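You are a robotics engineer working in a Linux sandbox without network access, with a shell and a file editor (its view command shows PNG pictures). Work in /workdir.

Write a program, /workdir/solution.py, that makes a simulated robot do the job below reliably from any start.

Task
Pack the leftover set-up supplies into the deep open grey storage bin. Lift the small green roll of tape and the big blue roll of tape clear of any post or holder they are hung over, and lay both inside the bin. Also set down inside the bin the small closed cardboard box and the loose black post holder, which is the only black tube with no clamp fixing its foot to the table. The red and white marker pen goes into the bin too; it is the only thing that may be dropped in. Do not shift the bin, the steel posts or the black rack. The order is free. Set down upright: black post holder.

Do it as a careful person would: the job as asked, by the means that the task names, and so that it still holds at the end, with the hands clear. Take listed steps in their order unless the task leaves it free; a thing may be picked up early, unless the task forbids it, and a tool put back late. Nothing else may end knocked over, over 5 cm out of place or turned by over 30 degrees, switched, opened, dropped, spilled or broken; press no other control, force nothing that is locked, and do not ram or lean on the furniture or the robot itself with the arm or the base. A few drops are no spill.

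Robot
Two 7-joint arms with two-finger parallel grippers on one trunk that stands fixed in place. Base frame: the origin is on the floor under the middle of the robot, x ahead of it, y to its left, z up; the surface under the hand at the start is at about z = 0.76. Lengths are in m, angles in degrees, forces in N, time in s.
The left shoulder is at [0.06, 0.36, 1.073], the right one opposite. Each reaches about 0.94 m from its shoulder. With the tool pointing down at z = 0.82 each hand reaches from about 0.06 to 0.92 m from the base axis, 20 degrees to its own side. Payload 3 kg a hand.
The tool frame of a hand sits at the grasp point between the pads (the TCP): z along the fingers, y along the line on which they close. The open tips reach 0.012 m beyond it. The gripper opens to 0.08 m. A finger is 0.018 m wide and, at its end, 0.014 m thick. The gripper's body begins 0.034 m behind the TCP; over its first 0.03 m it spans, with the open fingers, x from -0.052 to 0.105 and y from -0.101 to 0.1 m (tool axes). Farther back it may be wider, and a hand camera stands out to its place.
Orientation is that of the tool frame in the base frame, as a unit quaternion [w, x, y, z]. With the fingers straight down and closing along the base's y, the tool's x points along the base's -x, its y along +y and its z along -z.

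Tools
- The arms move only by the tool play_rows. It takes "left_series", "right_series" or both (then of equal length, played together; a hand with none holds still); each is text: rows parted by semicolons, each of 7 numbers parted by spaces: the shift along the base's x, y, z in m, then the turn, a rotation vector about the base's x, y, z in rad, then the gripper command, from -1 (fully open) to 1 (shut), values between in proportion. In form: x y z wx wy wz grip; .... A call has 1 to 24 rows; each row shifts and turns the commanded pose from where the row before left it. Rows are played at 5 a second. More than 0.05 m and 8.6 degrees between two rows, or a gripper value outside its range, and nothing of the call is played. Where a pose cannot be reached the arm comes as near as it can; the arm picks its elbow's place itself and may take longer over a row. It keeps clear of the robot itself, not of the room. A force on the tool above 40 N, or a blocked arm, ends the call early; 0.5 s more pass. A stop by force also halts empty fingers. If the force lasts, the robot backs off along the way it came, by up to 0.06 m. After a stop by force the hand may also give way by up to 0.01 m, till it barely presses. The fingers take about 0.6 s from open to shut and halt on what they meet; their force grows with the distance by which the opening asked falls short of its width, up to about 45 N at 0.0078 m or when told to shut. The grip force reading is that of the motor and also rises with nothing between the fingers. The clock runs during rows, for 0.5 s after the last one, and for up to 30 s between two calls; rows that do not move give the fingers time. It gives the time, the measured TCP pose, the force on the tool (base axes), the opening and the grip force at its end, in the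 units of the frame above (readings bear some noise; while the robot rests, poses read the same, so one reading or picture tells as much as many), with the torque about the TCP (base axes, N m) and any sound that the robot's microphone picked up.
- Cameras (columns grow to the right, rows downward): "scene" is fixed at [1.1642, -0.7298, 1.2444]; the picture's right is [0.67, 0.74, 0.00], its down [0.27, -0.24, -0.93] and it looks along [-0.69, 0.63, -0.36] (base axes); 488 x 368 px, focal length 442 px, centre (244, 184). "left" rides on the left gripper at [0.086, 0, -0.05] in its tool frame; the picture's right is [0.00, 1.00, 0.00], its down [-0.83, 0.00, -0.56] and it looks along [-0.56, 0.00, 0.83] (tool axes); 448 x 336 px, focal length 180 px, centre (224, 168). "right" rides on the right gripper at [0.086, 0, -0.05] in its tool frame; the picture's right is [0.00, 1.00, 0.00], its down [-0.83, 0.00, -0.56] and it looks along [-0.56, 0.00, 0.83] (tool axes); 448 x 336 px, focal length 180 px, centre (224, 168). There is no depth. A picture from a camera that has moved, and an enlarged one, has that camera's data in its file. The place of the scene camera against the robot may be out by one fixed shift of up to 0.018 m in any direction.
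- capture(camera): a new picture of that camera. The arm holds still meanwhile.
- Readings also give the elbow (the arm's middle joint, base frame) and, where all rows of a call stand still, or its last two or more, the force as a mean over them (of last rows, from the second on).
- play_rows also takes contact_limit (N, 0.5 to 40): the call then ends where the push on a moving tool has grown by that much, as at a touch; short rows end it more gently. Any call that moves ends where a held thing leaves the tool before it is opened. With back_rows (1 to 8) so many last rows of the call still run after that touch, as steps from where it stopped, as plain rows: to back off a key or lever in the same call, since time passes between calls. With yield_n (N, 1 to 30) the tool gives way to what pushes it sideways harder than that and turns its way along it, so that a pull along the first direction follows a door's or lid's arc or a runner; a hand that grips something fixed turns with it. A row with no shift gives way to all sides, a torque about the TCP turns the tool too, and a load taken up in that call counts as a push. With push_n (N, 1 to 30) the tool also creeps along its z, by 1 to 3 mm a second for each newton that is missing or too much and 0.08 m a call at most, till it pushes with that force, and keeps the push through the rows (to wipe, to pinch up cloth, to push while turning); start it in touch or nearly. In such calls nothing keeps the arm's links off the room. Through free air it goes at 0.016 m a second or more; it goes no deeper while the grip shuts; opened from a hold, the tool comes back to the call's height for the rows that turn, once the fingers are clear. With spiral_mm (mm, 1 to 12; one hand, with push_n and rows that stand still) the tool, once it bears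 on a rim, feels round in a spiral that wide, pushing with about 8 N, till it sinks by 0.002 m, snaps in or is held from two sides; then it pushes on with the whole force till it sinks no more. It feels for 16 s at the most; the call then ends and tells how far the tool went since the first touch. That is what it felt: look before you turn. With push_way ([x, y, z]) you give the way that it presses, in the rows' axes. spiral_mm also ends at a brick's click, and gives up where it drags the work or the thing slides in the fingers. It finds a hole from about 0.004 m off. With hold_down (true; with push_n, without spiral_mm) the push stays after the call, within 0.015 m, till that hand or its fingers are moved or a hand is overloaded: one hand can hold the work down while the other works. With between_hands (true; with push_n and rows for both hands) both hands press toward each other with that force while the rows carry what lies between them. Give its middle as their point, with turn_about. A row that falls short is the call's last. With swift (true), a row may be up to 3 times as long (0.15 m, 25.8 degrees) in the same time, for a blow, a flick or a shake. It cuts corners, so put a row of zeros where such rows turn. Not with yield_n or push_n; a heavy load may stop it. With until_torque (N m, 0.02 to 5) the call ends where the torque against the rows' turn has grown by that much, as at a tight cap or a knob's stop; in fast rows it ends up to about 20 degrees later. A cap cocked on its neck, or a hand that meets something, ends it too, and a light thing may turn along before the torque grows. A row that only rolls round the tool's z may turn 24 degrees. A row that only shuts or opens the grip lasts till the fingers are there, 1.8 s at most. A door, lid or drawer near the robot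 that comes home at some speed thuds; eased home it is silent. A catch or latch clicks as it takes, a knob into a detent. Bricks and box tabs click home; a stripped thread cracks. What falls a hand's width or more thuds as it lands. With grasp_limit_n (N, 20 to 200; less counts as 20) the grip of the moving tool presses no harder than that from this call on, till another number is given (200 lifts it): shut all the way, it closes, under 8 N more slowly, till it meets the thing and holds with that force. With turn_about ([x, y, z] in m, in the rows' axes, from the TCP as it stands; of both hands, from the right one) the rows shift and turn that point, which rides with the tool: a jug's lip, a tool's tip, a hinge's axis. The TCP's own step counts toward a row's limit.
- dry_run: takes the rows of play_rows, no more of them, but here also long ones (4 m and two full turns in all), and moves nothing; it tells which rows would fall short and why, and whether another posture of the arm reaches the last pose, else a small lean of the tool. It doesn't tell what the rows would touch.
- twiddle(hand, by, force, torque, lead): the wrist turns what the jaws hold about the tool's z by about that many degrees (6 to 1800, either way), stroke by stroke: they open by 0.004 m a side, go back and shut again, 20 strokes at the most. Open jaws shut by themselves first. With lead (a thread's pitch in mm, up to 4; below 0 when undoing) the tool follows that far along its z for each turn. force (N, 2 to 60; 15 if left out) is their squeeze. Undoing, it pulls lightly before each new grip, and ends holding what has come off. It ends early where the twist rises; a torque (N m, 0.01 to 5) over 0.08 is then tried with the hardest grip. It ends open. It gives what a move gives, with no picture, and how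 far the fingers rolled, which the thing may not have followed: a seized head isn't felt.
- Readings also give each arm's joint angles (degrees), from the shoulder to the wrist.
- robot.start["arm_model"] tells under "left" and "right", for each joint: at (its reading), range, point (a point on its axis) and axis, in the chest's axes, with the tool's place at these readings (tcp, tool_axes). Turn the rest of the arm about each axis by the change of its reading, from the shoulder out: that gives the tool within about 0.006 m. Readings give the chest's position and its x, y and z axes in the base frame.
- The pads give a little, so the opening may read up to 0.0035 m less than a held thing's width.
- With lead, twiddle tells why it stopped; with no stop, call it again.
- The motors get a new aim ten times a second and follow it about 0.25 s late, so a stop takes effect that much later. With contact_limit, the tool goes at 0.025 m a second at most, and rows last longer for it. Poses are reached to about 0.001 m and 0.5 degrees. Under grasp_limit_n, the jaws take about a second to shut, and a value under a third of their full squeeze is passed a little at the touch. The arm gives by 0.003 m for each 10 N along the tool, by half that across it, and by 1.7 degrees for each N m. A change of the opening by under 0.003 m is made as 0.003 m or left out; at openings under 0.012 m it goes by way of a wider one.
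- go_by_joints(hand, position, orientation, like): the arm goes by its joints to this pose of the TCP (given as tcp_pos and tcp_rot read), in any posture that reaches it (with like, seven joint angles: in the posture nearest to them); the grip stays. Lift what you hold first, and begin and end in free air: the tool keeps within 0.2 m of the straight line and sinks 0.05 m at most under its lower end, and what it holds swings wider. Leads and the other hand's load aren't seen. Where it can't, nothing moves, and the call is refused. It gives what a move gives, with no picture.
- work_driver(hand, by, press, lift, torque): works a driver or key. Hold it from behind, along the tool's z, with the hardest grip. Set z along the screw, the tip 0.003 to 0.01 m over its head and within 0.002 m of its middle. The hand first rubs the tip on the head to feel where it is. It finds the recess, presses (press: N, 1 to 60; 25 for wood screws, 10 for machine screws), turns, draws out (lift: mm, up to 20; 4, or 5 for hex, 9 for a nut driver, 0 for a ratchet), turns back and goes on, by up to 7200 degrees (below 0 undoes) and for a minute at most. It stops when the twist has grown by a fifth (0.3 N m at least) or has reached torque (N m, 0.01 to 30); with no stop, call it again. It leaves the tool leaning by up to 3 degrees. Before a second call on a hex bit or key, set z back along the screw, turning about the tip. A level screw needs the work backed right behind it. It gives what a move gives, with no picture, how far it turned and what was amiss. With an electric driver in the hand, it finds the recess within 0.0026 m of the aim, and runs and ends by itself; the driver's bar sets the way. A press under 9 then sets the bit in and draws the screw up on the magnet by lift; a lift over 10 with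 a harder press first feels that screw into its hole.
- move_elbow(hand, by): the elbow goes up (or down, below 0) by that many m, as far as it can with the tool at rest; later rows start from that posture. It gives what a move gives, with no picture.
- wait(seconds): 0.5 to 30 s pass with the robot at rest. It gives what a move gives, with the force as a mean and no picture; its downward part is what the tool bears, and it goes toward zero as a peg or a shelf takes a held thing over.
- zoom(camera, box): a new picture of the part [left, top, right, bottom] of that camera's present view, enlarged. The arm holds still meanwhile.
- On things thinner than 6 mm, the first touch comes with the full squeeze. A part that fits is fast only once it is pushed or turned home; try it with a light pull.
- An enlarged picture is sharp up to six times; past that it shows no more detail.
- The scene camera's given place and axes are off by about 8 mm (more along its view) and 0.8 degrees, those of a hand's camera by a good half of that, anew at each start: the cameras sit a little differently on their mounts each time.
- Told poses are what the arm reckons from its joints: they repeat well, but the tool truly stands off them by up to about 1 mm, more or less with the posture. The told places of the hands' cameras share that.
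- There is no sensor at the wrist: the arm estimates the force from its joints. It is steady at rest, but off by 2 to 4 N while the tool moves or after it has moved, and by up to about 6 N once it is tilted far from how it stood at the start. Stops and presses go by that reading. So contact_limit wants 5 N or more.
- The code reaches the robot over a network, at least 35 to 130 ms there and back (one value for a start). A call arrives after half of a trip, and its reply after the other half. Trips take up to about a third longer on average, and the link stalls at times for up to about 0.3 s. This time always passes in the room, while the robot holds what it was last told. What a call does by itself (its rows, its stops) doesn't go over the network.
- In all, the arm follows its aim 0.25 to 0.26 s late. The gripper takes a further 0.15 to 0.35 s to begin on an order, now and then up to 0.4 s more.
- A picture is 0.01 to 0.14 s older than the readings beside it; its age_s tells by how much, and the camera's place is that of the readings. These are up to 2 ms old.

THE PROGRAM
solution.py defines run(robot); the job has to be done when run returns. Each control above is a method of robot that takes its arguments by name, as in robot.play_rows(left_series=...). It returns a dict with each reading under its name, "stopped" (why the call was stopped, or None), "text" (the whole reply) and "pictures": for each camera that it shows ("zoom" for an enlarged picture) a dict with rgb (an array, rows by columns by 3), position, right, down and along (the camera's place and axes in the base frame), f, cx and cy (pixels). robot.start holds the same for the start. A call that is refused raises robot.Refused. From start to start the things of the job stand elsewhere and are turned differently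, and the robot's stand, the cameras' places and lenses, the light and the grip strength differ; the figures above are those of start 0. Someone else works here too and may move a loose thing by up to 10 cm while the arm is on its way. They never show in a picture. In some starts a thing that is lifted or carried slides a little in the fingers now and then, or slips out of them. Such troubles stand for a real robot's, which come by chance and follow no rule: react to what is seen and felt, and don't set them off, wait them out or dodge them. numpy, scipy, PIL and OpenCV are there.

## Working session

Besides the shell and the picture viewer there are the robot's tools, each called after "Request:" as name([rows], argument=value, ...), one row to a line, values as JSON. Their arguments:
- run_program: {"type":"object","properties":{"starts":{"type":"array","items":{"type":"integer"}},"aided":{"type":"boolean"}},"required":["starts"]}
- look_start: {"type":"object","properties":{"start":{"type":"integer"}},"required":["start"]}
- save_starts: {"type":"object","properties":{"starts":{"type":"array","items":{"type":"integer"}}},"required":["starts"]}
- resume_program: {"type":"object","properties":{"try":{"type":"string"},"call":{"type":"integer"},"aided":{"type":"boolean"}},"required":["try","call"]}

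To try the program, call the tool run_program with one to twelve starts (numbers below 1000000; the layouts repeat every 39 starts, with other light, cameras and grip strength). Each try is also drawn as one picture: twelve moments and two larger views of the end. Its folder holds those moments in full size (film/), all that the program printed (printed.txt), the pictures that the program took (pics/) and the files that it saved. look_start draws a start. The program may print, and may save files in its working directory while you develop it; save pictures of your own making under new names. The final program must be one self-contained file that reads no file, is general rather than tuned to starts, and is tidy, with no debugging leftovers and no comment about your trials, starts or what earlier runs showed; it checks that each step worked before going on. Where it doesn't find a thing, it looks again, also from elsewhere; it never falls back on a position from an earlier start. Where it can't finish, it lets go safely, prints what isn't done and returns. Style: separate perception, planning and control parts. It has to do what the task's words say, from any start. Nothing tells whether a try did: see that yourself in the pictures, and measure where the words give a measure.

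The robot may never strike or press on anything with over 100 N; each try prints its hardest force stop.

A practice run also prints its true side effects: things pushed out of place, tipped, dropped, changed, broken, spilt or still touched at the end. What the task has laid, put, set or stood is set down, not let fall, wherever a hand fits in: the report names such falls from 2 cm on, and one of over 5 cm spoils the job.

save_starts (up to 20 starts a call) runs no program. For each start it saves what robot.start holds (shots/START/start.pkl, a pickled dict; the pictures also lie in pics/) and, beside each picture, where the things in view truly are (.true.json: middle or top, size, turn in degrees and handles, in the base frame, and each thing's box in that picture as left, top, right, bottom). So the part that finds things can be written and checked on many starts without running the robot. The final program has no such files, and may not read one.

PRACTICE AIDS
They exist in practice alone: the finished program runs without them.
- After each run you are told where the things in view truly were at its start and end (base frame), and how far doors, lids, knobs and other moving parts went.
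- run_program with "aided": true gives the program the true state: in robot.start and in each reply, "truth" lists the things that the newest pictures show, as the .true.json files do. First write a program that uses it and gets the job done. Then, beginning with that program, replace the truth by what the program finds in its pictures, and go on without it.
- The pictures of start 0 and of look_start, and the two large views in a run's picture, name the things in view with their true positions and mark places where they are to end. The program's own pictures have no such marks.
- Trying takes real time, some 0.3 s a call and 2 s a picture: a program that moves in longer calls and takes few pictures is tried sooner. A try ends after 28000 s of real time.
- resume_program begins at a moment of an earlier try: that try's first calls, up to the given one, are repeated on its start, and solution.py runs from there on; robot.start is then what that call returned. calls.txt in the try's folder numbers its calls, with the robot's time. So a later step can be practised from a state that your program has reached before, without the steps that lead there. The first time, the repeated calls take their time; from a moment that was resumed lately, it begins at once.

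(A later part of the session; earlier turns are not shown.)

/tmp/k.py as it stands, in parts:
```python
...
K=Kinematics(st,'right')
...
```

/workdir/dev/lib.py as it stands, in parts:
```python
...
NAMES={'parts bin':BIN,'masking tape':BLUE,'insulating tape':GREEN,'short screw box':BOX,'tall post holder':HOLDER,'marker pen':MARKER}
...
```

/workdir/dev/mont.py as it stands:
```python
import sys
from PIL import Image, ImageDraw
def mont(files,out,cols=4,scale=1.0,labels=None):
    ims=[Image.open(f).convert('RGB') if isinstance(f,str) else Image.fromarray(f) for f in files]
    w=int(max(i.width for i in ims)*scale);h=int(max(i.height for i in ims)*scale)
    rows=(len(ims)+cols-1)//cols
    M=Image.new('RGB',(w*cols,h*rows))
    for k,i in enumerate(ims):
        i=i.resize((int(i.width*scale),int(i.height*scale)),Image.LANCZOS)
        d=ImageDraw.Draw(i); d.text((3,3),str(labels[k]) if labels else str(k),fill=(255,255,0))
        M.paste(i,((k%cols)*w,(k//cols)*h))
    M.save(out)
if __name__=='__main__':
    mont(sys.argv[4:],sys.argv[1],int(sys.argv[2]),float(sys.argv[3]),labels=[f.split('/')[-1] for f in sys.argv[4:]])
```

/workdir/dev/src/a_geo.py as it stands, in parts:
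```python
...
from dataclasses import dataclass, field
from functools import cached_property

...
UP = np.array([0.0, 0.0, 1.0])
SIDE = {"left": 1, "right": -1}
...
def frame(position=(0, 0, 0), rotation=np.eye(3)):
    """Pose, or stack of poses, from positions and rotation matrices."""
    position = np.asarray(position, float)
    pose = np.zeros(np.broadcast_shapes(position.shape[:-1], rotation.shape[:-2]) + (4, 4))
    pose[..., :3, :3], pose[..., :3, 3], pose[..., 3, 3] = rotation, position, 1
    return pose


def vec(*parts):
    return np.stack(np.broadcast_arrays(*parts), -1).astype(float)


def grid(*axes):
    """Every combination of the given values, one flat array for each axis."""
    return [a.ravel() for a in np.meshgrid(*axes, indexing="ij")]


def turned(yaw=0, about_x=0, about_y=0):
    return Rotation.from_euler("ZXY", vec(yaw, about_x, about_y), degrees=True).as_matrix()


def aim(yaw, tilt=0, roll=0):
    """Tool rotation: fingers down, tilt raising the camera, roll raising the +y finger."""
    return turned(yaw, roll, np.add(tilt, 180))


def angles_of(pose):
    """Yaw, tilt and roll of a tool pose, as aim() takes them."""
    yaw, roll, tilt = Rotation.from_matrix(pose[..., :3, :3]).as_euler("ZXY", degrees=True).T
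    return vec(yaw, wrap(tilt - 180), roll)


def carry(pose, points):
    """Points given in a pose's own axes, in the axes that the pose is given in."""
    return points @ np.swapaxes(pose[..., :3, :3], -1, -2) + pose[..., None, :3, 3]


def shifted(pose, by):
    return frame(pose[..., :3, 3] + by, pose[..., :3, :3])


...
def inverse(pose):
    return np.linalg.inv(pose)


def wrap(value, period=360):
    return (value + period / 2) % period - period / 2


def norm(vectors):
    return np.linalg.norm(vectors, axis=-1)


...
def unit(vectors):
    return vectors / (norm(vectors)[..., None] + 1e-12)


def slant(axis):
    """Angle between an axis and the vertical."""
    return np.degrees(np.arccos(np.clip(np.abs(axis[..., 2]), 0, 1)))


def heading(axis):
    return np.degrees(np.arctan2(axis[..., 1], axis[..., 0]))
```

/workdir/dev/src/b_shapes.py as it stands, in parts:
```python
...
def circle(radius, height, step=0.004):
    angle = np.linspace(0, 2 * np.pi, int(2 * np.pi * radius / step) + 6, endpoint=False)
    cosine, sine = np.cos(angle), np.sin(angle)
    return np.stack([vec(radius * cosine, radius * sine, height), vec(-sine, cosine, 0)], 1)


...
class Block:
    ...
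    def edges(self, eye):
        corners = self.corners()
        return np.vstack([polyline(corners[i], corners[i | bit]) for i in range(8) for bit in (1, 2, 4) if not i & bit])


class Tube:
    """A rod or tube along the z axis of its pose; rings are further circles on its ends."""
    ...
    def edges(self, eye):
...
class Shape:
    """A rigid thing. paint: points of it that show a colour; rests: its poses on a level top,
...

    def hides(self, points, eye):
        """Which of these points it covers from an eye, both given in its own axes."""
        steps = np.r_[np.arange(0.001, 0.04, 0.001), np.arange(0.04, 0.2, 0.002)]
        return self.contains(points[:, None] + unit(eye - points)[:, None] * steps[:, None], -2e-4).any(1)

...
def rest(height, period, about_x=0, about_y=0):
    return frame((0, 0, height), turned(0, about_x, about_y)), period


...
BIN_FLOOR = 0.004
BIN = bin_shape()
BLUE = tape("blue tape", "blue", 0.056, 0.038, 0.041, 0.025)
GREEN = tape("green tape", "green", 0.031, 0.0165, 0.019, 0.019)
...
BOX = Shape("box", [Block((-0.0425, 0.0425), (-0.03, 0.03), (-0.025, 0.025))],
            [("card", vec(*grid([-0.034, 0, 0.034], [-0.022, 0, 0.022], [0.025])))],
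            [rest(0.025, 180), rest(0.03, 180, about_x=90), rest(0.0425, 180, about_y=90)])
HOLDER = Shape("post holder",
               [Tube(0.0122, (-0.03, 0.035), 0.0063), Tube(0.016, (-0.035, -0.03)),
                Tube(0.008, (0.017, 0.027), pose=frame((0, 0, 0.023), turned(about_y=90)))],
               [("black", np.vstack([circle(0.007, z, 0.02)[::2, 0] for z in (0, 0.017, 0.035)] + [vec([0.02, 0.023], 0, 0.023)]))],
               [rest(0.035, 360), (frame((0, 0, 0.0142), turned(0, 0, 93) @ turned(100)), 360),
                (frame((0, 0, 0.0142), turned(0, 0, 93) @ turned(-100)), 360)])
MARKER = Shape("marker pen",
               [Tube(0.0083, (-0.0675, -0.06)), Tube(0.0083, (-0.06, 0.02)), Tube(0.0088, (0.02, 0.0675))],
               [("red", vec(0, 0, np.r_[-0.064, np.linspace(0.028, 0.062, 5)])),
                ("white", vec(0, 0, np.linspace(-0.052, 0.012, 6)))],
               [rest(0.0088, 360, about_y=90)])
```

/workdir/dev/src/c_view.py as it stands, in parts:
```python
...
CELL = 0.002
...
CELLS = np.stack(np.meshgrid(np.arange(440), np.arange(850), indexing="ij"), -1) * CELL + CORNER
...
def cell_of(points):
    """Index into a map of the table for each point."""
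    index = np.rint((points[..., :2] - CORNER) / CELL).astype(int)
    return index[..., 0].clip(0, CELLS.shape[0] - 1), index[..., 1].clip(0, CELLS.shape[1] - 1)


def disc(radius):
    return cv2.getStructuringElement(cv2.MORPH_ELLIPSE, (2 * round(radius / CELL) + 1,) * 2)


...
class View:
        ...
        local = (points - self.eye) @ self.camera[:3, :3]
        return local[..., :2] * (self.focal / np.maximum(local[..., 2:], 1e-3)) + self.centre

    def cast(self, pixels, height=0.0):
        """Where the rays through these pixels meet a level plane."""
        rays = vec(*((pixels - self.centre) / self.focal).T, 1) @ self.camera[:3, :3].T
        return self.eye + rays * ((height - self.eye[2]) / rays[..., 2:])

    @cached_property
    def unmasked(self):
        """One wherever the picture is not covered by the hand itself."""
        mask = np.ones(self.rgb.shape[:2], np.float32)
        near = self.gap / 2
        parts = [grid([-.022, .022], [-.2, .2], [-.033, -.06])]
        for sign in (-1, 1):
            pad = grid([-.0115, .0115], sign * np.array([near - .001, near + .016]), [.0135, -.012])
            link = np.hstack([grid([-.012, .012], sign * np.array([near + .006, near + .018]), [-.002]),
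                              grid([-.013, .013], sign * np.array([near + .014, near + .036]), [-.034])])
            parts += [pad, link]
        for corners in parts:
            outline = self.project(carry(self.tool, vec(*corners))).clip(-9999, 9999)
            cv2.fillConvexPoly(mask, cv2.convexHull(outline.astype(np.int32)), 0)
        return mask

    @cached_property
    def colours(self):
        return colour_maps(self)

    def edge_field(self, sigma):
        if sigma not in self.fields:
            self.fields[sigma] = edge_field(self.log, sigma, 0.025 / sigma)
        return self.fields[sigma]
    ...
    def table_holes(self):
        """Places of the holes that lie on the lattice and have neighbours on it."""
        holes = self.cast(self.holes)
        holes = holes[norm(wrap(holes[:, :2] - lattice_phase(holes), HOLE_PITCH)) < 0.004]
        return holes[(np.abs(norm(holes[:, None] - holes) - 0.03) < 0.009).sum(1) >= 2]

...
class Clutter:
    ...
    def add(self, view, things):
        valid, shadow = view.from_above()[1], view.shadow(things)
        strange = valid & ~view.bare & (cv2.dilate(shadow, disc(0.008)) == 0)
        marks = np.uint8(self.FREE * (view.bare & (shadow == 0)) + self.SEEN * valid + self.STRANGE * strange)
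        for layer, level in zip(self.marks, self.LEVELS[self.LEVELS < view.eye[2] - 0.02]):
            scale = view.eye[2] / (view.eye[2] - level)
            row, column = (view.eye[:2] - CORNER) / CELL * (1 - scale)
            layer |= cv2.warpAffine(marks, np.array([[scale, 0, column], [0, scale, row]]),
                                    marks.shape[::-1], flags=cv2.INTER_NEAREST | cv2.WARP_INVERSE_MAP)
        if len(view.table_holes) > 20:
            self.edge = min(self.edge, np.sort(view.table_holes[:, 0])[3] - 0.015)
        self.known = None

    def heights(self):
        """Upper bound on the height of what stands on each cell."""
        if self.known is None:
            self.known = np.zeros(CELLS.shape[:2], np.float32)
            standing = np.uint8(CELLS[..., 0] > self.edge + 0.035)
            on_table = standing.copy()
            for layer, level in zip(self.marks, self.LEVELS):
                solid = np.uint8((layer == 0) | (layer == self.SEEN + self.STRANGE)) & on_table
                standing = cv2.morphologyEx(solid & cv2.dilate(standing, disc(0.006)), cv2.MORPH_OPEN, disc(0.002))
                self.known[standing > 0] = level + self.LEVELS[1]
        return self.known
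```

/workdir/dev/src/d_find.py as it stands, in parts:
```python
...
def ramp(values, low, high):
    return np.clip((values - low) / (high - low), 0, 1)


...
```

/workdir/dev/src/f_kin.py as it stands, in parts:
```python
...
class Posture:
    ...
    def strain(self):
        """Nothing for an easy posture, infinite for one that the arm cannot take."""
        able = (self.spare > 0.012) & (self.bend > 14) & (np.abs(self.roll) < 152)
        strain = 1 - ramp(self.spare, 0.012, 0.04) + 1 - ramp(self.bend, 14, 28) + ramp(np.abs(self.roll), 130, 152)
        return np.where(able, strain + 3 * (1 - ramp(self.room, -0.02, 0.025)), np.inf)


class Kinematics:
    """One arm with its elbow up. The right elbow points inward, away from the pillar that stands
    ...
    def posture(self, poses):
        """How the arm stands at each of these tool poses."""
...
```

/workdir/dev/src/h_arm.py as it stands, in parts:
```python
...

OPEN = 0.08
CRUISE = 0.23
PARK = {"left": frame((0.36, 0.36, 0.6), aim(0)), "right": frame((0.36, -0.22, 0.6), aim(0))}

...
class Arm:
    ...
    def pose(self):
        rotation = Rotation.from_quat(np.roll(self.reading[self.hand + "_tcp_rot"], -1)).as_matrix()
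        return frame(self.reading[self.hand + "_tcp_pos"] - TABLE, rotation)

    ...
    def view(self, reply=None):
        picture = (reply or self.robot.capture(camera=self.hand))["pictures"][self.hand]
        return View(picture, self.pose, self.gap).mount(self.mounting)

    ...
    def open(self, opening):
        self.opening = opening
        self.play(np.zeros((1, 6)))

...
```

View /workdir/dev/v/clut.png

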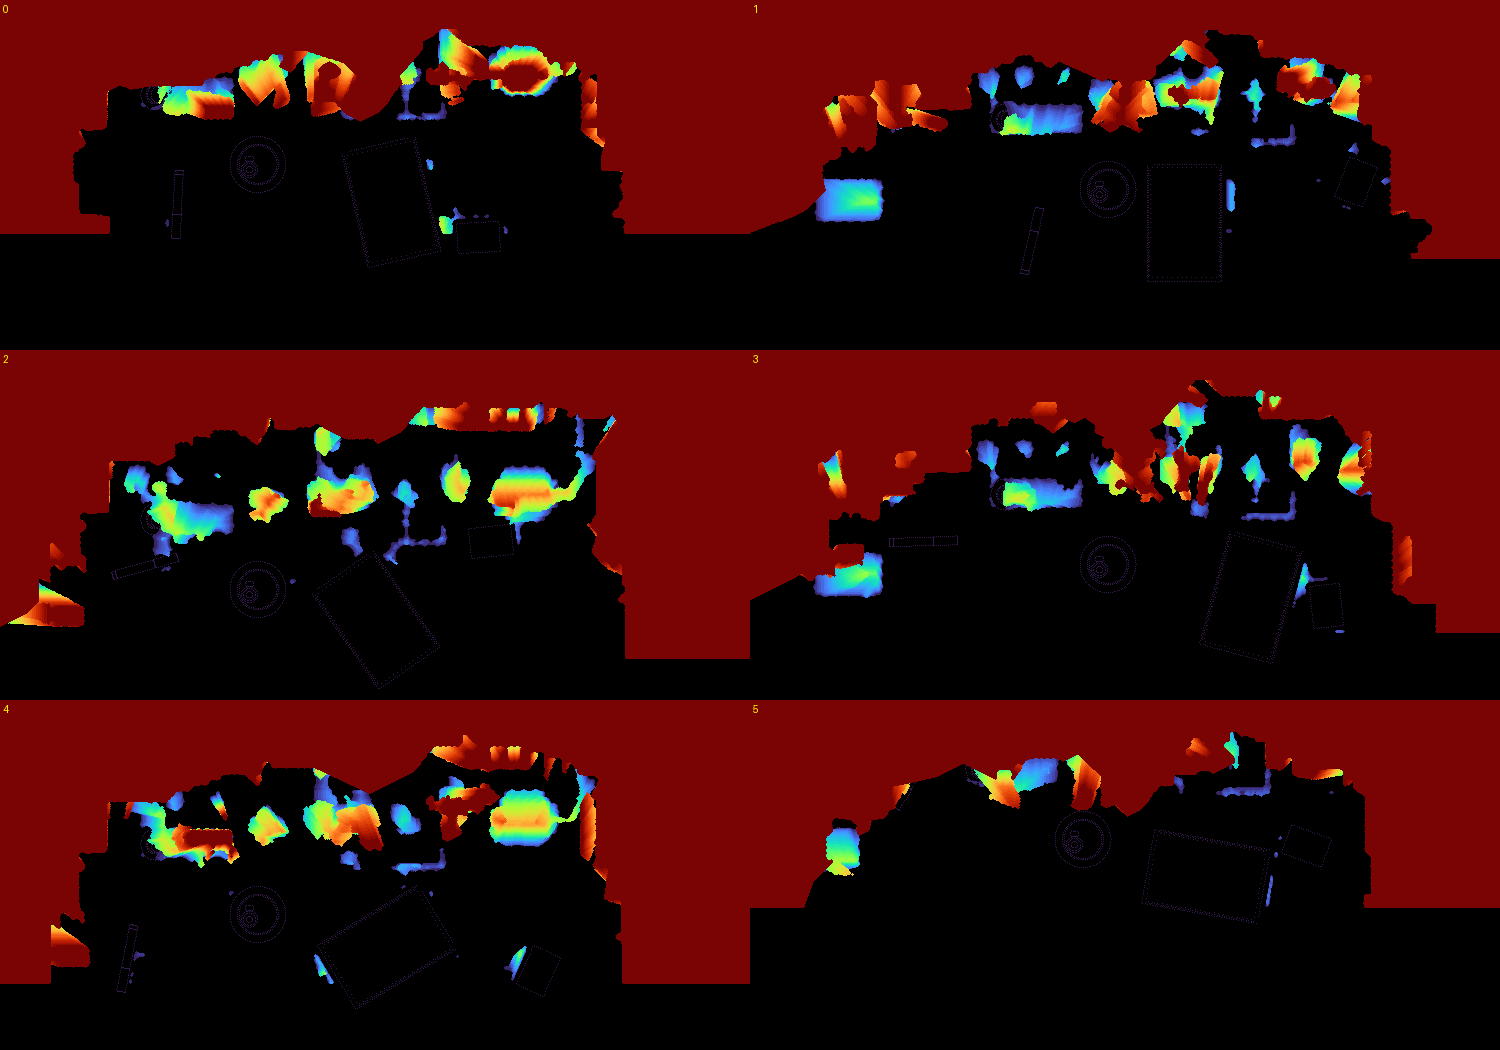

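```bash
cd /workdir/dev; python - <<'E'
s=open('src/c_view.py').read()
s=s.replace("np.sort(view.table_holes[:, 0])[3] - 0.015)","np.sort(view.table_holes[:, 0])[3])")
s=s.replace("self.edge + 0.035","self.edge + 0.02").replace("cv2.dilate(standing, disc(0.006))","cv2.dilate(standing, disc(0.002))")
open('src/c_view.py','w').write(s)
s=open('src/b_shapes.py').read()
s=s.replace('''    def hides(self, points, eye):''','''    @cached_property
    def probes(self):
        """Fewer points, dense only along the edges."""
        return np.vstack([self.skin[::11], self.corners, *[part.edges(UP)[:, 0] for part in self.parts]])

    def level(self, pose):
        """The smallest turn that brings the thing from this pose to the attitude in which it is packed."""
        axes = pose[:3, :3].T
        if self is MARKER:
            top = unit(UP - axes[2] * axes[2, 2])
        else:
            top = axes[np.argmax(np.abs(axes[:, 2]))] if self is BOX else axes[2]
            top = top if self is HOLDER or top[2] > 0 else -top
        return Rotation.from_rotvec(unit(np.cross(top, UP)) * np.arccos(min(top[2], 1))).as_matrix()

    def hides(self, points, eye):''')
s+='''POST = Shape("post", [Tube(0.007, (0, 0.088))])


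def prism(first, second):
    """Points on the solid between two sets of 2 x 2 corners: dense on its edges, sparse on its faces."""
    corners = np.array([first, second], float).reshape(2, 2, 2, 3)
    last = np.array([int(norm(np.diff(corners, axis=axis)).max() / 0.003) + 1 for axis in range(3)])
    index = np.indices(last + 1).reshape(3, -1).T
    ends = (index == 0) | (index == last)
    keep = (ends.sum(1) >= 2) | (ends.any(1) & (ends | (index % 3 == 0)).all(1))
    return vec(*[ndimage.map_coordinates(corners[..., k], (index[keep] / last).T, order=1) for k in range(3)])


def slab(x, y, z):
    return vec(*grid(x, y, z))


@cache
def hand_points(gap):
    """Points on the hand in its tool axes: fingers, body, camera with its bracket, and wrist."""
    near, waist = gap / 2, slab([-0.024, 0.024], [-0.102, 0.102], -0.044)
    knuckle = slab([-0.0105, 0.0105], [near, near + 0.026], -0.024)
    finger = np.vstack([prism(slab([-0.009, 0.009], [near, near + 0.014], 0.012), knuckle), knuckle - 0.01 * UP])
    camera_x, camera_z = [0.097, 0.1105, 0.078, 0.091], [-0.0495, -0.0685, -0.063, -0.082]
    return np.vstack([
        finger, finger * (1, -1, 1),
        prism(slab([-0.021, 0.021], [-0.096, 0.096], -0.034), waist),
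        prism(waist, slab([-0.033, 0.033], [-0.102, 0.102], -0.11)),
        prism(slab([-0.052, -0.03], [-0.017, 0.017], -0.046), slab([-0.052, -0.03], [-0.017, 0.017], -0.084)),
        prism(slab([-0.04, 0.04], [-0.09, 0], -0.1), slab([-0.04, 0.04], [-0.09, 0], -0.14))[::2],
        prism(vec(camera_x, -0.013, camera_z), vec(camera_x, 0.013, camera_z)),
        *[np.linspace((0.03, y, -0.0895), (0.083, y, -0.068), 30) for y in (-0.005, 0.005)],
        *[circle(0.045, z, 0.007)[:, 0] for z in np.arange(-0.1, -0.22, -0.015)]])
'''
open('src/b_shapes.py','w').write(s)
s=open('src/a_geo.py').read()
s=s.replace("from functools import cached_property","from functools import cache, cached_property")
open('src/a_geo.py','w').write(s)
E
cat > src/g_plan.py <<'E'


# ======================================================================================
# Planning: room on the table, grips and places
# ======================================================================================

class Terrain:
    """Heights around a level origin, in its axes, on a grid of 1 mm."""

    HALF = 450

    def __init__(self, origin, clutter, things):
        self.origin, self.grown = origin, {}
        axis = np.arange(-self.HALF, self.HALF) / 1000
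        self.heights = clutter[cell_of(carry(origin, vec(*grid(axis, axis, 0))))].reshape(len(axis), -1)
        skins = [carry(inverse(origin) @ pose, shape.skin) for shape, pose in things]
        for skin in skins:
            footprint = cv2.convexHull(np.int32(np.rint(skin[:, 1::-1] * 1000) + self.HALF))
            cv2.fillConvexPoly(self.heights, footprint, 0)
            cv2.polylines(self.heights, [footprint], True, 0, 12)
        for skin in skins:
            skin = skin[np.abs(skin[:, :2]).max(1) < axis[-1]]
            np.maximum.at(self.heights.ravel(), self.index(skin) + self.index(axis[[-1, -1]] + 0.001), skin[:, 2])

    def index(self, points):
        return np.rint(points[..., :2] * 1000).astype(np.int32) @ np.int32([2 * self.HALF, 1])

    def lowest(self, points, spots, margin):
        """For each spot, how low a body made of these points can be brought straight down over it."""
        if margin not in self.grown:
            self.grown[margin] = cv2.dilate(self.heights, disc(margin * CELL * 1000)).ravel()
        cells = self.index(spots + self.HALF / 1000)[:, None] + self.index(points)
        return (self.grown[margin].take(cells, mode="clip") - np.float32(points[:, 2])).max(1)
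E
cat > q1.py <<'E'
from lib import *
print([ (s.name,len(s.skin),len(s.probes)) for s in NAMES.values()],len(hand_points(0.03)))
Z=np.zeros(CELLS.shape[:2],np.float32); O=frame()
things=[(BIN,O),(GREEN,frame((0.017,0.015,0.0135))),(HOLDER,frame((0.047,-0.0575,0.039),turned(-90)))]
t0=time.time(); T=Terrain(O,Z,things); print(time.time()-t0)
R=aim(-190,15,10); d=R[:,1]; tcp=np.r_[0.01+d[0]*0.046,0.017+d[1]*0.046]
for m in (0.001,0.002,0.003):
    P=hand_points(0.0186)@R.T; z=T.lowest(P,tcp[None],m)
    held=inverse(frame((0,-0.047,0.0115),aim(-180,15,0))); Q=carry(frame(rotation=R)@held,BLUE.probes)
    k=np.argmax([T.lowest(p[None],tcp[None],m)[0] for p in P])
    print(m,'hand',z,hand_points(0.0186)[k],'thing',T.lowest(Q,tcp[None],m))
E
python q1.py
```

```text
[('bin', 86132, 9727), ('blue tape', 6050, 1192), ('green tape', 2492, 575), ('box', 6524, 770), ('post holder', 2972, 603), ('marker pen', 2106, 420)] 3146
0.10244107246398926
0.001 hand [0.055397] [-0.052  0.017 -0.084] thing [0.06056384]
0.002 hand [0.055889] [-0.052       0.01416667 -0.084     ] thing [0.06107252]
0.003 hand [0.06373874] [-0.052       0.017      -0.07523077] thing [0.06134737]
```

```bash
cd /workdir/dev; sed -i 's|max() / 0.003) + 1 for axis|max() / 0.004) + 1 for axis|; s|(ends \| (index % 3 == 0))|(ends \| (index % 2 == 0) \& (index.sum(1, keepdims=True) % 4 < 2))|' src/b_shapes.py
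cat > src/g_plan.py <<'E'


# ======================================================================================
# Planning: room on the table, grips and places
# ======================================================================================

OPEN = 0.08
RELEASE = 0.009
CRUISE = 0.23


class Terrain:
    """Heights around a level origin, in its axes, on a grid of 1 mm."""

    HALF = 450

    def __init__(self, origin, clutter, things, without=None):
        self.origin, self.grown = origin, {}
        axis = np.arange(-self.HALF, self.HALF) / 1000
        self.heights = clutter[cell_of(carry(origin, vec(*grid(axis, axis, 0))))].reshape(len(axis), -1)
        skins = {shape: carry(inverse(origin) @ pose, shape.skin) for shape, pose in things}
        for skin in skins.values():
            footprint = cv2.convexHull(np.int32(np.rint(skin[:, 1::-1] * 1000) + self.HALF))
            cv2.fillConvexPoly(self.heights, footprint, 0)
            cv2.polylines(self.heights, [footprint], True, 0, 12)
        skins.pop(without, None)
        for skin in skins.values():
            skin = skin[np.abs(skin[:, :2]).max(1) < axis[-1]]
            np.maximum.at(self.heights.ravel(), self.index(skin + self.HALF / 1000), np.float32(skin[:, 2]))
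        self.heights[self.heights > BIN_FLOOR + 0.001] += 0.0015

    def index(self, points):
        return np.rint(points[..., :2] * 1000).astype(np.int32) @ np.int32([2 * self.HALF, 1])

    def lowest(self, points, spots, margin):
        """For each spot, how low a body made of these points can be brought straight down over it."""
        if margin not in self.grown:
            self.grown[margin] = cv2.dilate(self.heights, disc(margin, 0.001)).ravel()
        cells = self.index(spots + self.HALF / 1000)[:, None] + self.index(points)
        return (self.grown[margin].take(cells, mode="clip") - np.float32(points[:, 2])).max(1)

    def admits(self, tool, gap, margin):
        """Whether the hand can come straight down to this pose."""
        points = carry(inverse(self.origin) @ tool, hand_points(round(gap, 3)))
        return self.lowest(points, np.zeros((1, 2)), margin)[0] < -0.0005


def opening_for(width):
    return min(width + 0.02, OPEN)


def grips(shape, pose):
    """Tool poses that hold a thing, each with the width between the pads and a cost."""
    level = shape.level(pose)

    def around(direction, position, rotation):
        return frame(pose[:3, 3], level.T @ turned(heading(direction))) @ frame(position, rotation)

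    if shape is GREEN:
        yaw, tilt = grid(np.arange(0, 360, 15), [16, 8, 24, 0])
        return around(level[2], (0, 0, 0.01), aim(yaw, tilt)), 0.062, np.abs(tilt - 12) / 40
    if shape is BLUE:
        yaw, side, tilt = grid(np.arange(0, 360, 15), [-1, 1], [14, 22, 4])
        position = turned(yaw)[..., 1] * 0.047 * side[:, None] + 0.012 * UP
        return around(level[2], position, aim(yaw, tilt)), 0.018, np.abs(tilt - 14) / 40
    if shape is MARKER:
        yaw, along, tilt, roll = grid([0, 180], [0, -0.015, 0.015, -0.03, 0.03], [0, 12, 25, 35], [0, -10, 10])
        position = vec(along, 0, 0.005 + tilt / 1e4 * (tilt < 30) + np.abs(roll) / 3300)
        cost = np.abs(along) / 0.02 + tilt / 20 + np.abs(roll) / 6
        return around(pose[:3, 2], position, aim(yaw, tilt, roll)), 0.0166, cost
    if shape is BOX:
        corners = BOX.corners @ (level @ pose[:3, :3]).T
        edge = max((corners[4] - corners[0], corners[2] - corners[0]), key=lambda e: norm(e[:2]))
        half = (corners @ turned(heading(edge))).max(0)
        yaw, along, tilt = grid([0, 90, 180, 270], [0, -0.012, 0.012, -0.024, 0.024], [14, 4, 22, 32, 42])
        width = 2 * np.where(yaw % 180, half[0], half[1])
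        position = turned(yaw)[..., 0] * along[:, None] + (half[2] - 0.006) * UP
        cost = np.where(width < 0.07, np.abs(along) / 0.03 + np.abs(tilt - 14) / 20, np.inf)
        return around(edge, position, aim(yaw, tilt)), width, cost
    if slant(pose[:3, 2]) > 45:
        tilt = np.array([42.0, 50.0])
        return frame(pose[:3, 3] + 0.005 * UP, aim(heading(pose[:3, 2]), tilt)), 0.0244, 0 * tilt
    yaw, tilt = grid([0, 180, 90, 270, -15, 15, 165, 195], [12, 5, 20])
    over_knob = yaw % 180 == 90
    cost = 0.5 * over_knob + np.abs(wrap(yaw, 90)) / 30 + np.abs(tilt - 12) / 30
    return pose @ frame(vec(0.007 * over_knob, 0, 0.026), aim(yaw, tilt)), np.where(over_knob, 0.039, 0.0244), cost


@dataclass
class Place:
    """Where the tool lets go, how far the thing's middle then sinks, and where it comes to rest."""
    cost: float = np.inf
    tool: np.ndarray = None
    fall: float = 0.0
    rest: np.ndarray = None


class Placing:
    """Ways to set down a thing that is held as it is, with the tool at the given pose."""

    LEANS = {HOLDER: ([0], [0]), BOX: ([-6, 0, 6], [-16, -8, 0, 8, 16]), MARKER: ([-12, 0, 12], [0])}
    TAPE_LEANS = [-8, 0, 8, 16], [-18, -9, 0, 9, 18]

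    def __init__(self, shape, pose, tool, width):
        self.shape, self.held = shape, inverse(tool) @ pose
        self.level = angles_of(frame(rotation=shape.level(pose) @ tool[:3, :3])) * (0, 1, 1)
        self.hand = hand_points(round(width + RELEASE, 3)) - self.held[:3, 3]
        self.body = shape.probes @ self.held[:3, :3].T
        self.leans = self.LEANS.get(shape, self.TAPE_LEANS)

    def resting(self, terrain, yaw, spots):
        """Height of the thing's middle at rest on each spot, and a cost for lying on or close to others."""
        body = self.body @ aim(yaw, *self.level[1:]).T
        height, roomy = terrain.lowest(body, spots, 0.002), terrain.lowest(body, spots, 0.005)
        raised = height + body[:, 2].min() - BIN_FLOOR
        if self.shape is MARKER:
            return height, np.where(raised < 0.056, (roomy > height + 0.01) + raised / 0.03, np.inf)
        stacked = np.where((raised < 0.056) & (self.shape is not HOLDER), 12 + raised / 0.01, np.inf)
        return height, np.where(raised < 0.002, roomy > height + 0.002, stacked)

    def rate(self, terrain, yaws, leans, spots, wish, keep):
        """Tool poses, resting poses and costs for these hand yaws, leans and the best of these spots."""
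        tools, rests, costs = [], [], []
        for yaw in yaws:
            height, cost = self.resting(terrain, yaw, spots)
            cost = cost + wish(spots)
            best = np.argsort(cost)[:min(keep, np.isfinite(cost).sum())]
            near, height, cost = spots[best], height[best], cost[best]
            for tilt, roll in zip(*grid(*leans)):
                rotation = aim(*self.level + (yaw, tilt, roll))
                hand, body = self.hand @ rotation.T, self.body @ rotation.T
                hand = hand[hand[:, 2] < 0.13]
                touch = terrain.lowest(body, near, 0.002)
                stop = np.maximum(terrain.lowest(hand, near, 0.002) + 0.001, touch)
                tight = terrain.lowest(hand, near, 0.004) - stop
                costs.append(cost + self.fall_cost(stop - height, stop - touch) + ramp(tight, 0, 0.02)
                             + (abs(tilt) + abs(roll)) / 40)
                tools.append(frame(vec(*near.T, stop) - rotation @ self.held[:3, 3], rotation))
                rests.append(frame(vec(*near.T, height), aim(yaw, *self.level[1:]) @ self.held[:3, :3]))
        return terrain.origin @ np.vstack(tools), terrain.origin @ np.vstack(rests), np.concatenate(costs)

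    def fall_cost(self, sinking, drop):
        if self.shape is MARKER:
            return sinking / 0.03
        if self.shape is HOLDER:
            return np.where(drop < 0.002, 0, np.inf)
        return np.where(sinking < 0.04, (np.maximum(sinking, 0) + drop) / 0.01 + np.maximum(sinking - 0.02, 0) / 0.004, np.inf)

    def best(self, options, kinematics):
        tools, rests, costs = options
        ranked = np.argsort(costs)[:np.isfinite(costs).sum()]
        if not len(ranked):
            return Place()
        costs = costs[ranked] + approach_strain(kinematics, tools[ranked])
        tool, resting = tools[ranked[costs.argmin()]], rests[ranked[costs.argmin()]]
        return Place(costs.min(), tool, (tool @ self.held - resting)[2, 3], resting)

    def in_bin(self, terrain):
        """Options all over the bin. The hand fits in only lengthwise; the pen is let go across it."""
        yaws = np.add.outer([0, 180], [-9, 0, 9]).ravel() + 90 * (self.shape is MARKER)
        spots = vec(*grid(np.arange(-0.056, 0.057, 0.004), np.arange(-0.096, 0.097, 0.004)))
        return self.rate(terrain, yaws, self.leans, spots, self.slot, 120)

    def slot(self, spots):
        """The tapes lie one within the other at the back, so that holder and box have the front."""
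        across, along = np.abs(spots[:, 0]), spots[:, 1]
        if self.shape is HOLDER:
            return np.maximum(0.05 - across, 0) / 0.004 + np.abs(along + 0.076) / 0.01
        if self.shape is BOX:
            return np.abs(across - 0.02) / 0.02 + np.abs(along + 0.07) / 0.02
        if self.shape is MARKER:
            return across / 0.03 + np.abs(along - 0.038) / 0.01
        return np.maximum(across - 0.01, 0) / 0.0015 + np.maximum(0.025 - along, 0) / 0.003 + np.abs(along - 0.025) / 0.01

    def refined(self, terrain, place, kinematics):
        """The best place in the bin close to a rough one."""
        for step in (1.0, 0.5):
            if place.tool is None:
                break
            tool = inverse(terrain.origin) @ place.tool
            yaw, tilt, roll = angles_of(tool) - self.level
            leans = [np.unique(np.clip(angle + step * np.array([-4, 0, 4]), min(span), max(span)).round(1))
                     for angle, span in zip((tilt, roll), self.leans)]
            spots = (tool @ self.held)[:2, 3].round(3) + 0.002 * step * vec(*grid(range(-3, 4), range(-3, 4)))
            options = self.rate(terrain, yaw + step * np.array([-4, 0, 4]), leans, spots, self.slot, 49)
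            place = min(place, self.best(options, kinematics), key=lambda option: option.cost)
        return place


def approach_strain(kinematics, tools):
    """Strain of the arm at these poses and on the way down to them."""
    above = shifted(tools, UP * (CRUISE - tools[..., 2:3, 3]))
    return np.maximum(kinematics.posture(tools).strain(), kinematics.posture(above).strain())
E
python - <<'E'
s=open('/workdir/dev/src/c_view.py').read()
s=s.replace("""def disc(radius):
    return cv2.getStructuringElement(cv2.MORPH_ELLIPSE, (2 * round(radius / CELL) + 1,) * 2)""","""def disc(radius, cell=CELL):
    reach = np.arange(-round(radius / cell), round(radius / cell) + 1)
    return np.uint8(np.hypot(reach[:, None], reach) < reach[-1] + 0.3)""")
open('/workdir/dev/src/c_view.py','w').write(s)
s=open('/workdir/dev/src/h_arm.py').read()
s=s.replace("OPEN = 0.08\nCRUISE = 0.23\n","")
open('/workdir/dev/src/h_arm.py','w').write(s)
E
cat > q2.py <<'E'
from lib import *
st=pickle.load(open('/workdir/shots/0/start.pkl','rb')); K={h:Kinematics(st,h) for h in SIDE}
print(len(hand_points(0.03)))
Z=np.zeros(CELLS.shape[:2],np.float32); O=frame((0.55,-0.05,0),turned(0))
things=[(BIN,O)]
start={GREEN:frame((0.7,0.3,0.024),turned(0,-21)),HOLDER:frame((0.55,0.2,0.035)),BLUE:frame((0.55,0.2,0.0125)),BOX:frame((0.55,-0.3,0.025)),MARKER:frame((0.55,0.3,0.0088),turned(0,0,90))}
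for s,p in start.items():
    T=Terrain(O,Z,things); tools,w,c=grips(s,p); w=np.broadcast_to(w,c.shape); seen={}
    for tool,wi,ci in zip(tools,w,c):
        if not np.isfinite(ci): continue
        held=inverse(tool)@p; key=tuple(np.r_[held[:3,3]*500,abs(held[:3,2])*30].round())
        if key in seen or (s is MARKER and len(seen)>5): continue
        t0=time.time(); P=Placing(s,p,tool,wi); k=K['right' if s is BOX else 'left']; pl=P.best(P.in_bin(T),k); c0=pl.cost; pl=P.refined(T,pl,k); seen[key]=pl
        if pl.tool is not None: print(s.name,'grip',held[:3,3].round(3),P.level.round(),'cost %.2f>%.2f+%.2f'%(c0,pl.cost,ci),'tool',(inverse(O)@pl.tool)[:3,3].round(3),angles_of(inverse(O)@pl.tool).round(),'rest',(inverse(O)@pl.rest)[:3,3].round(3),'fall %.3f'%pl.fall,'%.1fs'%(time.time()-t0))
        pl.cost+=ci
    things.append((s,min(seen.values(),key=lambda p:p.cost).rest))
E
python q2.py
```

```text
2346
green tape grip [-0.003  0.     0.01 ] [ 0. 16.  0.] cost 8.12>6.55+0.10 tool [0.012 0.023 0.049] [-167.   10.  -16.] rest [0.01  0.025 0.013] fall 0.026 0.2s
green tape grip [-0.001  0.     0.01 ] [0. 8. 0.] cost 8.17>7.05+0.10 tool [0.011 0.022 0.051] [-165.    8.  -18.] rest [0.01  0.025 0.013] fall 0.028 0.2s
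green tape grip [-0.004  0.     0.009] [ 0. 24.  0.] cost 8.78>6.08+0.30 tool [0.011 0.022 0.049] [-165.   22.  -16.] rest [0.01  0.025 0.013] fall 0.025 0.2s
green tape grip [0.   0.   0.01] [0. 0. 0.] cost 9.19>7.44+0.30 tool [0.009 0.022 0.051] [-167.    8.  -16.] rest [0.01  0.025 0.013] fall 0.028 0.2s
post holder grip [-0.005  0.     0.025] [-0. 12.  0.] cost 1.98>1.73+0.00 tool [-0.045 -0.072  0.065] [ 2. 12.  0.] rest [-0.045 -0.072  0.039] fall 0.000 0.1s
post holder grip [-0.002  0.     0.026] [-0.  5.  0.] cost 3.63>3.25+0.23 tool [ 0.039 -0.073  0.065] [178.   5.   0.] rest [ 0.039 -0.073  0.039] fall 0.000 0.0s
post holder grip [-0.009  0.     0.024] [-0. 20.  0.] cost 1.02>1.00+0.27 tool [-0.048 -0.071  0.065] [-0. 20.  0.] rest [-0.048 -0.071  0.039] fall 0.000 0.0s
post holder grip [-0.005  0.007  0.025] [ 0. 12.  0.] cost 2.16>1.83+0.50 tool [ 0.045 -0.064  0.065] [178.  12.   0.] rest [ 0.045 -0.071  0.039] fall 0.000 0.0s
post holder grip [-0.002  0.007  0.026] [0. 5. 0.] cost 3.90>3.27+0.73 tool [ 0.039 -0.064  0.065] [178.   5.   0.] rest [ 0.039 -0.071  0.039] fall 0.000 0.0s
post holder grip [-0.009  0.007  0.024] [ 0. 20.  0.] cost 1.18>1.10+0.77 tool [ 0.048 -0.063  0.065] [-178.   20.    0.] rest [ 0.048 -0.07   0.039] fall 0.000 0.0s
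post holder grip [-0.005 -0.007  0.025] [-0. 12.  0.] cost 2.16>1.83+0.50 tool [-0.045 -0.064  0.065] [ 2. 12.  0.] rest [-0.045 -0.071  0.039] fall 0.000 0.0s
post holder grip [-0.002 -0.007  0.026] [-0.  5.  0.] cost 3.63>3.27+0.73 tool [-0.039 -0.064  0.065] [2. 5. 0.] rest [-0.039 -0.071  0.039] fall 0.000 0.0s
post holder grip [-0.009 -0.007  0.024] [-0. 20. -0.] cost 1.18>1.00+0.77 tool [-0.048 -0.064  0.065] [ 4. 20. -0.] rest [-0.048 -0.071  0.039] fall 0.000 0.0s
blue tape grip [-0.003  0.047  0.012] [-0. 14.  0.] cost 8.47>5.62+0.00 tool [ 0.003 -0.016  0.066] [ -2.   8. -16.] rest [0.006 0.026 0.016] fall 0.025 0.3s
blue tape grip [-0.004  0.047  0.011] [-0. 22.  0.] cost 11.58>10.44+0.20 tool [-0.002  0.064  0.079] [-165.   14.  -18.] rest [0.007 0.024 0.016] fall 0.037 0.2s
blue tape grip [-0.001  0.047  0.012] [-0.  4.  0.] cost 7.95>6.34+0.25 tool [ 0.004 -0.017  0.067] [ -4.   6. -14.] rest [0.007 0.026 0.016] fall 0.028 0.2s
blue tape grip [-0.003 -0.047  0.012] [-0. 14.  0.] cost 3.80>3.22+0.00 tool [ 0.023 -0.018  0.048] [-165.    8.    9.] rest [0.01  0.025 0.016] fall 0.012 0.2s
blue tape grip [-0.004 -0.047  0.011] [-0. 22.  0.] cost 4.74>4.02+0.20 tool [ 0.023 -0.017  0.051] [-165.   14.   11.] rest [0.01  0.025 0.016] fall 0.014 0.2s
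blue tape grip [-0.001 -0.047  0.012] [-0.  4.  0.] cost 4.03>3.29+0.25 tool [ 0.018 -0.017  0.052] [-169.    4.   13.] rest [0.01  0.025 0.016] fall 0.013 0.3s
blue tape grip [-0.003 -0.047  0.012] [ 0. 14.  0.] cost 3.80>3.22+0.00 tool [ 0.023 -0.018  0.048] [-165.    8.    9.] rest [0.01  0.025 0.016] fall 0.012 0.3s
blue tape grip [-0.004 -0.047  0.011] [ 0. 22.  0.] cost 4.71>3.62+0.20 tool [ 0.022 -0.02   0.044] [-167.   14.    0.] rest [0.01  0.025 0.016] fall 0.015 0.2s
blue tape grip [-0.001 -0.047  0.012] [0. 4. 0.] cost 4.03>3.29+0.25 tool [ 0.018 -0.017  0.052] [-169.    4.   13.] rest [0.01  0.025 0.016] fall 0.013 0.3s
blue tape grip [-0.003  0.047  0.012] [ 0. 14.  0.] cost 8.67>5.51+0.00 tool [ 0.002 -0.018  0.065] [ -4.   8. -14.] rest [0.006 0.025 0.016] fall 0.025 0.2s
blue tape grip [-0.004  0.047  0.011] [ 0. 22.  0.] cost 11.57>10.45+0.20 tool [-0.002  0.064  0.079] [-165.   14.  -18.] rest [0.007 0.024 0.016] fall 0.037 0.2s
blue tape grip [-0.001  0.047  0.012] [0. 4. 0.] cost 8.04>6.36+0.25 tool [ 0.006 -0.017  0.067] [ -2.   6. -14.] rest [0.007 0.026 0.016] fall 0.028 0.3s
box grip [-0.005  0.     0.018] [-0. 14.  0.] cost 4.85>4.85+0.00 tool [ 0.024 -0.059  0.064] [180.  14.  16.] rest [ 0.024 -0.064  0.029] fall 0.017 0.2s
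box grip [-0.001  0.     0.019] [-0.  4.  0.] cost 9.54>7.20+0.50 tool [ 0.024 -0.06   0.072] [180.   4.  14.] rest [ 0.024 -0.065  0.029] fall 0.025 0.2s
box grip [-0.007  0.     0.018] [-0. 22.  0.] cost 11.22>9.31+0.40 tool [ 0.024 -0.06   0.076] [180.  22.  12.] rest [ 0.024 -0.064  0.029] fall 0.028 0.2s
box grip [-0.01   0.     0.016] [-0. 32.  0.] cost 7.86>7.44+0.90 tool [ 0.024 -0.059  0.074] [180.  32.  14.] rest [ 0.024 -0.064  0.029] fall 0.027 0.2s
box grip [-0.013  0.     0.014] [-0. 42.  0.] cost 19.98>18.82+1.40 tool [ 0.023 -0.024  0.084] [177.  36.  14.] rest [ 0.021 -0.028  0.056] fall 0.010 0.2s
box grip [-0.016  0.     0.016] [-0. 14.  0.] cost 4.85>4.85+0.40 tool [ 0.036 -0.059  0.064] [180.  14.  16.] rest [ 0.024 -0.064  0.029] fall 0.017 0.2s
box grip [-0.013  0.     0.018] [-0.  4.  0.] cost 9.54>7.20+0.90 tool [ 0.036 -0.06   0.072] [180.   4.  14.] rest [ 0.024 -0.065  0.029] fall 0.025 0.2s
box grip [-0.018  0.     0.013] [-0. 22.  0.] cost 11.22>9.31+0.80 tool [ 0.036 -0.06   0.076] [180.  22.  12.] rest [ 0.024 -0.064  0.029] fall 0.028 0.2s
box grip [-0.02  0.    0.01] [-0. 32.  0.] cost 6.43>6.43+1.30 tool [ 0.036 -0.059  0.072] [180.  32.  16.] rest [ 0.024 -0.064  0.029] fall 0.025 0.2s
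box grip [-0.022  0.     0.006] [-0. 42.  0.] cost 11.87>10.73+1.80 tool [ 0.035 -0.061  0.085] [180.  44.   8.] rest [ 0.024 -0.064  0.029] fall 0.036 0.2s
box grip [0.007 0.    0.021] [-0. 14.  0.] cost 4.85>4.85+0.40 tool [ 0.012 -0.059  0.064] [180.  14.  16.] rest [ 0.024 -0.064  0.029] fall 0.017 0.2s
box grip [0.011 0.    0.02 ] [-0.  4.  0.] cost 9.54>7.20+0.90 tool [ 0.012 -0.06   0.072] [180.   4.  14.] rest [ 0.024 -0.065  0.029] fall 0.025 0.2s
box grip [0.004 0.    0.022] [-0. 22.  0.] cost 11.22>9.31+0.80 tool [ 0.012 -0.06   0.076] [180.  22.  12.] rest [ 0.024 -0.064  0.029] fall 0.028 0.2s
box grip [0.    0.    0.022] [-0. 32.  0.] cost 18.83>17.87+1.30 tool [-0.013 -0.023  0.08 ] [-0. 26. -4.] rest [-0.023 -0.024  0.056] fall 0.004 0.2s
box grip [-0.004  0.     0.022] [-0. 42.  0.] cost 22.59>21.28+1.80 tool [ 0.031 -0.031  0.116] [11. 42. -4.] rest [ 0.019 -0.035  0.077] fall 0.020 0.2s
box grip [-0.028  0.     0.013] [-0. 14.  0.] cost 4.92>4.92+0.80 tool [ 0.048 -0.059  0.064] [180.  14.  16.] rest [ 0.024 -0.064  0.029] fall 0.017 0.2s
box grip [-0.025  0.     0.017] [-0.  4.  0.] cost 9.54>4.53+1.30 tool [ 0.002 -0.059  0.069] [ -0.   6. -14.] rest [ 0.025 -0.064  0.029] fall 0.020 0.2s
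box grip [-0.029  0.     0.009] [-0. 22.  0.] cost 12.21>9.77+1.20 tool [ 0.047 -0.059  0.084] [180.  24.  14.] rest [ 0.024 -0.064  0.029] fall 0.036 0.2s
box grip [-0.03   0.     0.003] [-0. 32.  0.] cost 6.46>6.46+1.70 tool [ 0.048 -0.059  0.072] [180.  32.  16.] rest [ 0.024 -0.064  0.029] fall 0.025 0.2s
box grip [-0.031  0.    -0.002] [-0. 42.  0.] cost 10.39>8.95+2.20 tool [ 0.048 -0.059  0.075] [180.  42.  14.] rest [ 0.024 -0.064  0.029] fall 0.028 0.2s
box grip [0.019 0.    0.024] [-0. 14.  0.] cost 7.86>7.76+0.80 tool [-0.    -0.065  0.073] [180.  14.  16.] rest [ 0.024 -0.07   0.029] fall 0.026 0.2s
box grip [0.023 0.    0.021] [-0.  4.  0.] cost 9.54>7.20+1.30 tool [ 0.    -0.06   0.072] [180.   4.  14.] rest [ 0.024 -0.065  0.029] fall 0.025 0.2s
box grip [0.015 0.    0.027] [-0. 22.  0.] cost 18.37>17.36+1.20 tool [-0.001 -0.026  0.079] [-0. 16.  0.] rest [-0.023 -0.026  0.056] fall 0.002 0.2s
box grip [0.01  0.    0.029] [-0. 32.  0.] cost 21.95>21.41+1.70 tool [-0.    -0.035  0.121] [-175.   26.   16.] rest [ 0.022 -0.039  0.085] fall 0.016 0.2s
box grip [0.005 0.    0.03 ] [-0. 42.  0.] cost 23.00>22.34+2.20 tool [-0.    -0.036  0.125] [-175.   36.   12.] rest [ 0.022 -0.039  0.085] fall 0.019 0.2s
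marker pen grip [-0.     0.     0.005] [-0.  0.  0.] cost 2.72>2.72+0.00 tool [0.    0.036 0.093] [-99.   0.   0.] rest [0.    0.036 0.062] fall 0.026 0.1s
marker pen grip [0.    0.001 0.008] [ -0.   0. -10.] cost 3.04>3.04+1.67 tool [-0.     0.036  0.106] [-90.   0. -10.] rest [0.    0.036 0.055] fall 0.043 0.1s
marker pen grip [ 0.    -0.001  0.008] [-0.  0. 10.] cost 3.04>3.04+1.67 tool [-0.     0.036  0.106] [-90.   0.  10.] rest [0.    0.036 0.055] fall 0.043 0.1s
marker pen grip [-0.001  0.     0.006] [-0. 12.  0.] cost 2.85>2.85+0.60 tool [0.    0.036 0.099] [-81.  12.   0.] rest [0.    0.036 0.062] fall 0.030 0.1s
marker pen grip [-0.002  0.002  0.009] [ -0.  12. -10.] cost 3.17>3.05+2.27 tool [-0.     0.039  0.11 ] [-75.  12. -10.] rest [0.    0.039 0.039] fall 0.062 0.1s
marker pen grip [-0.002 -0.002  0.009] [-0. 12. 10.] cost 3.17>3.05+2.27 tool [-0.     0.039  0.11 ] [-105.   12.   10.] rest [0.    0.039 0.039] fall 0.062 0.1s
```

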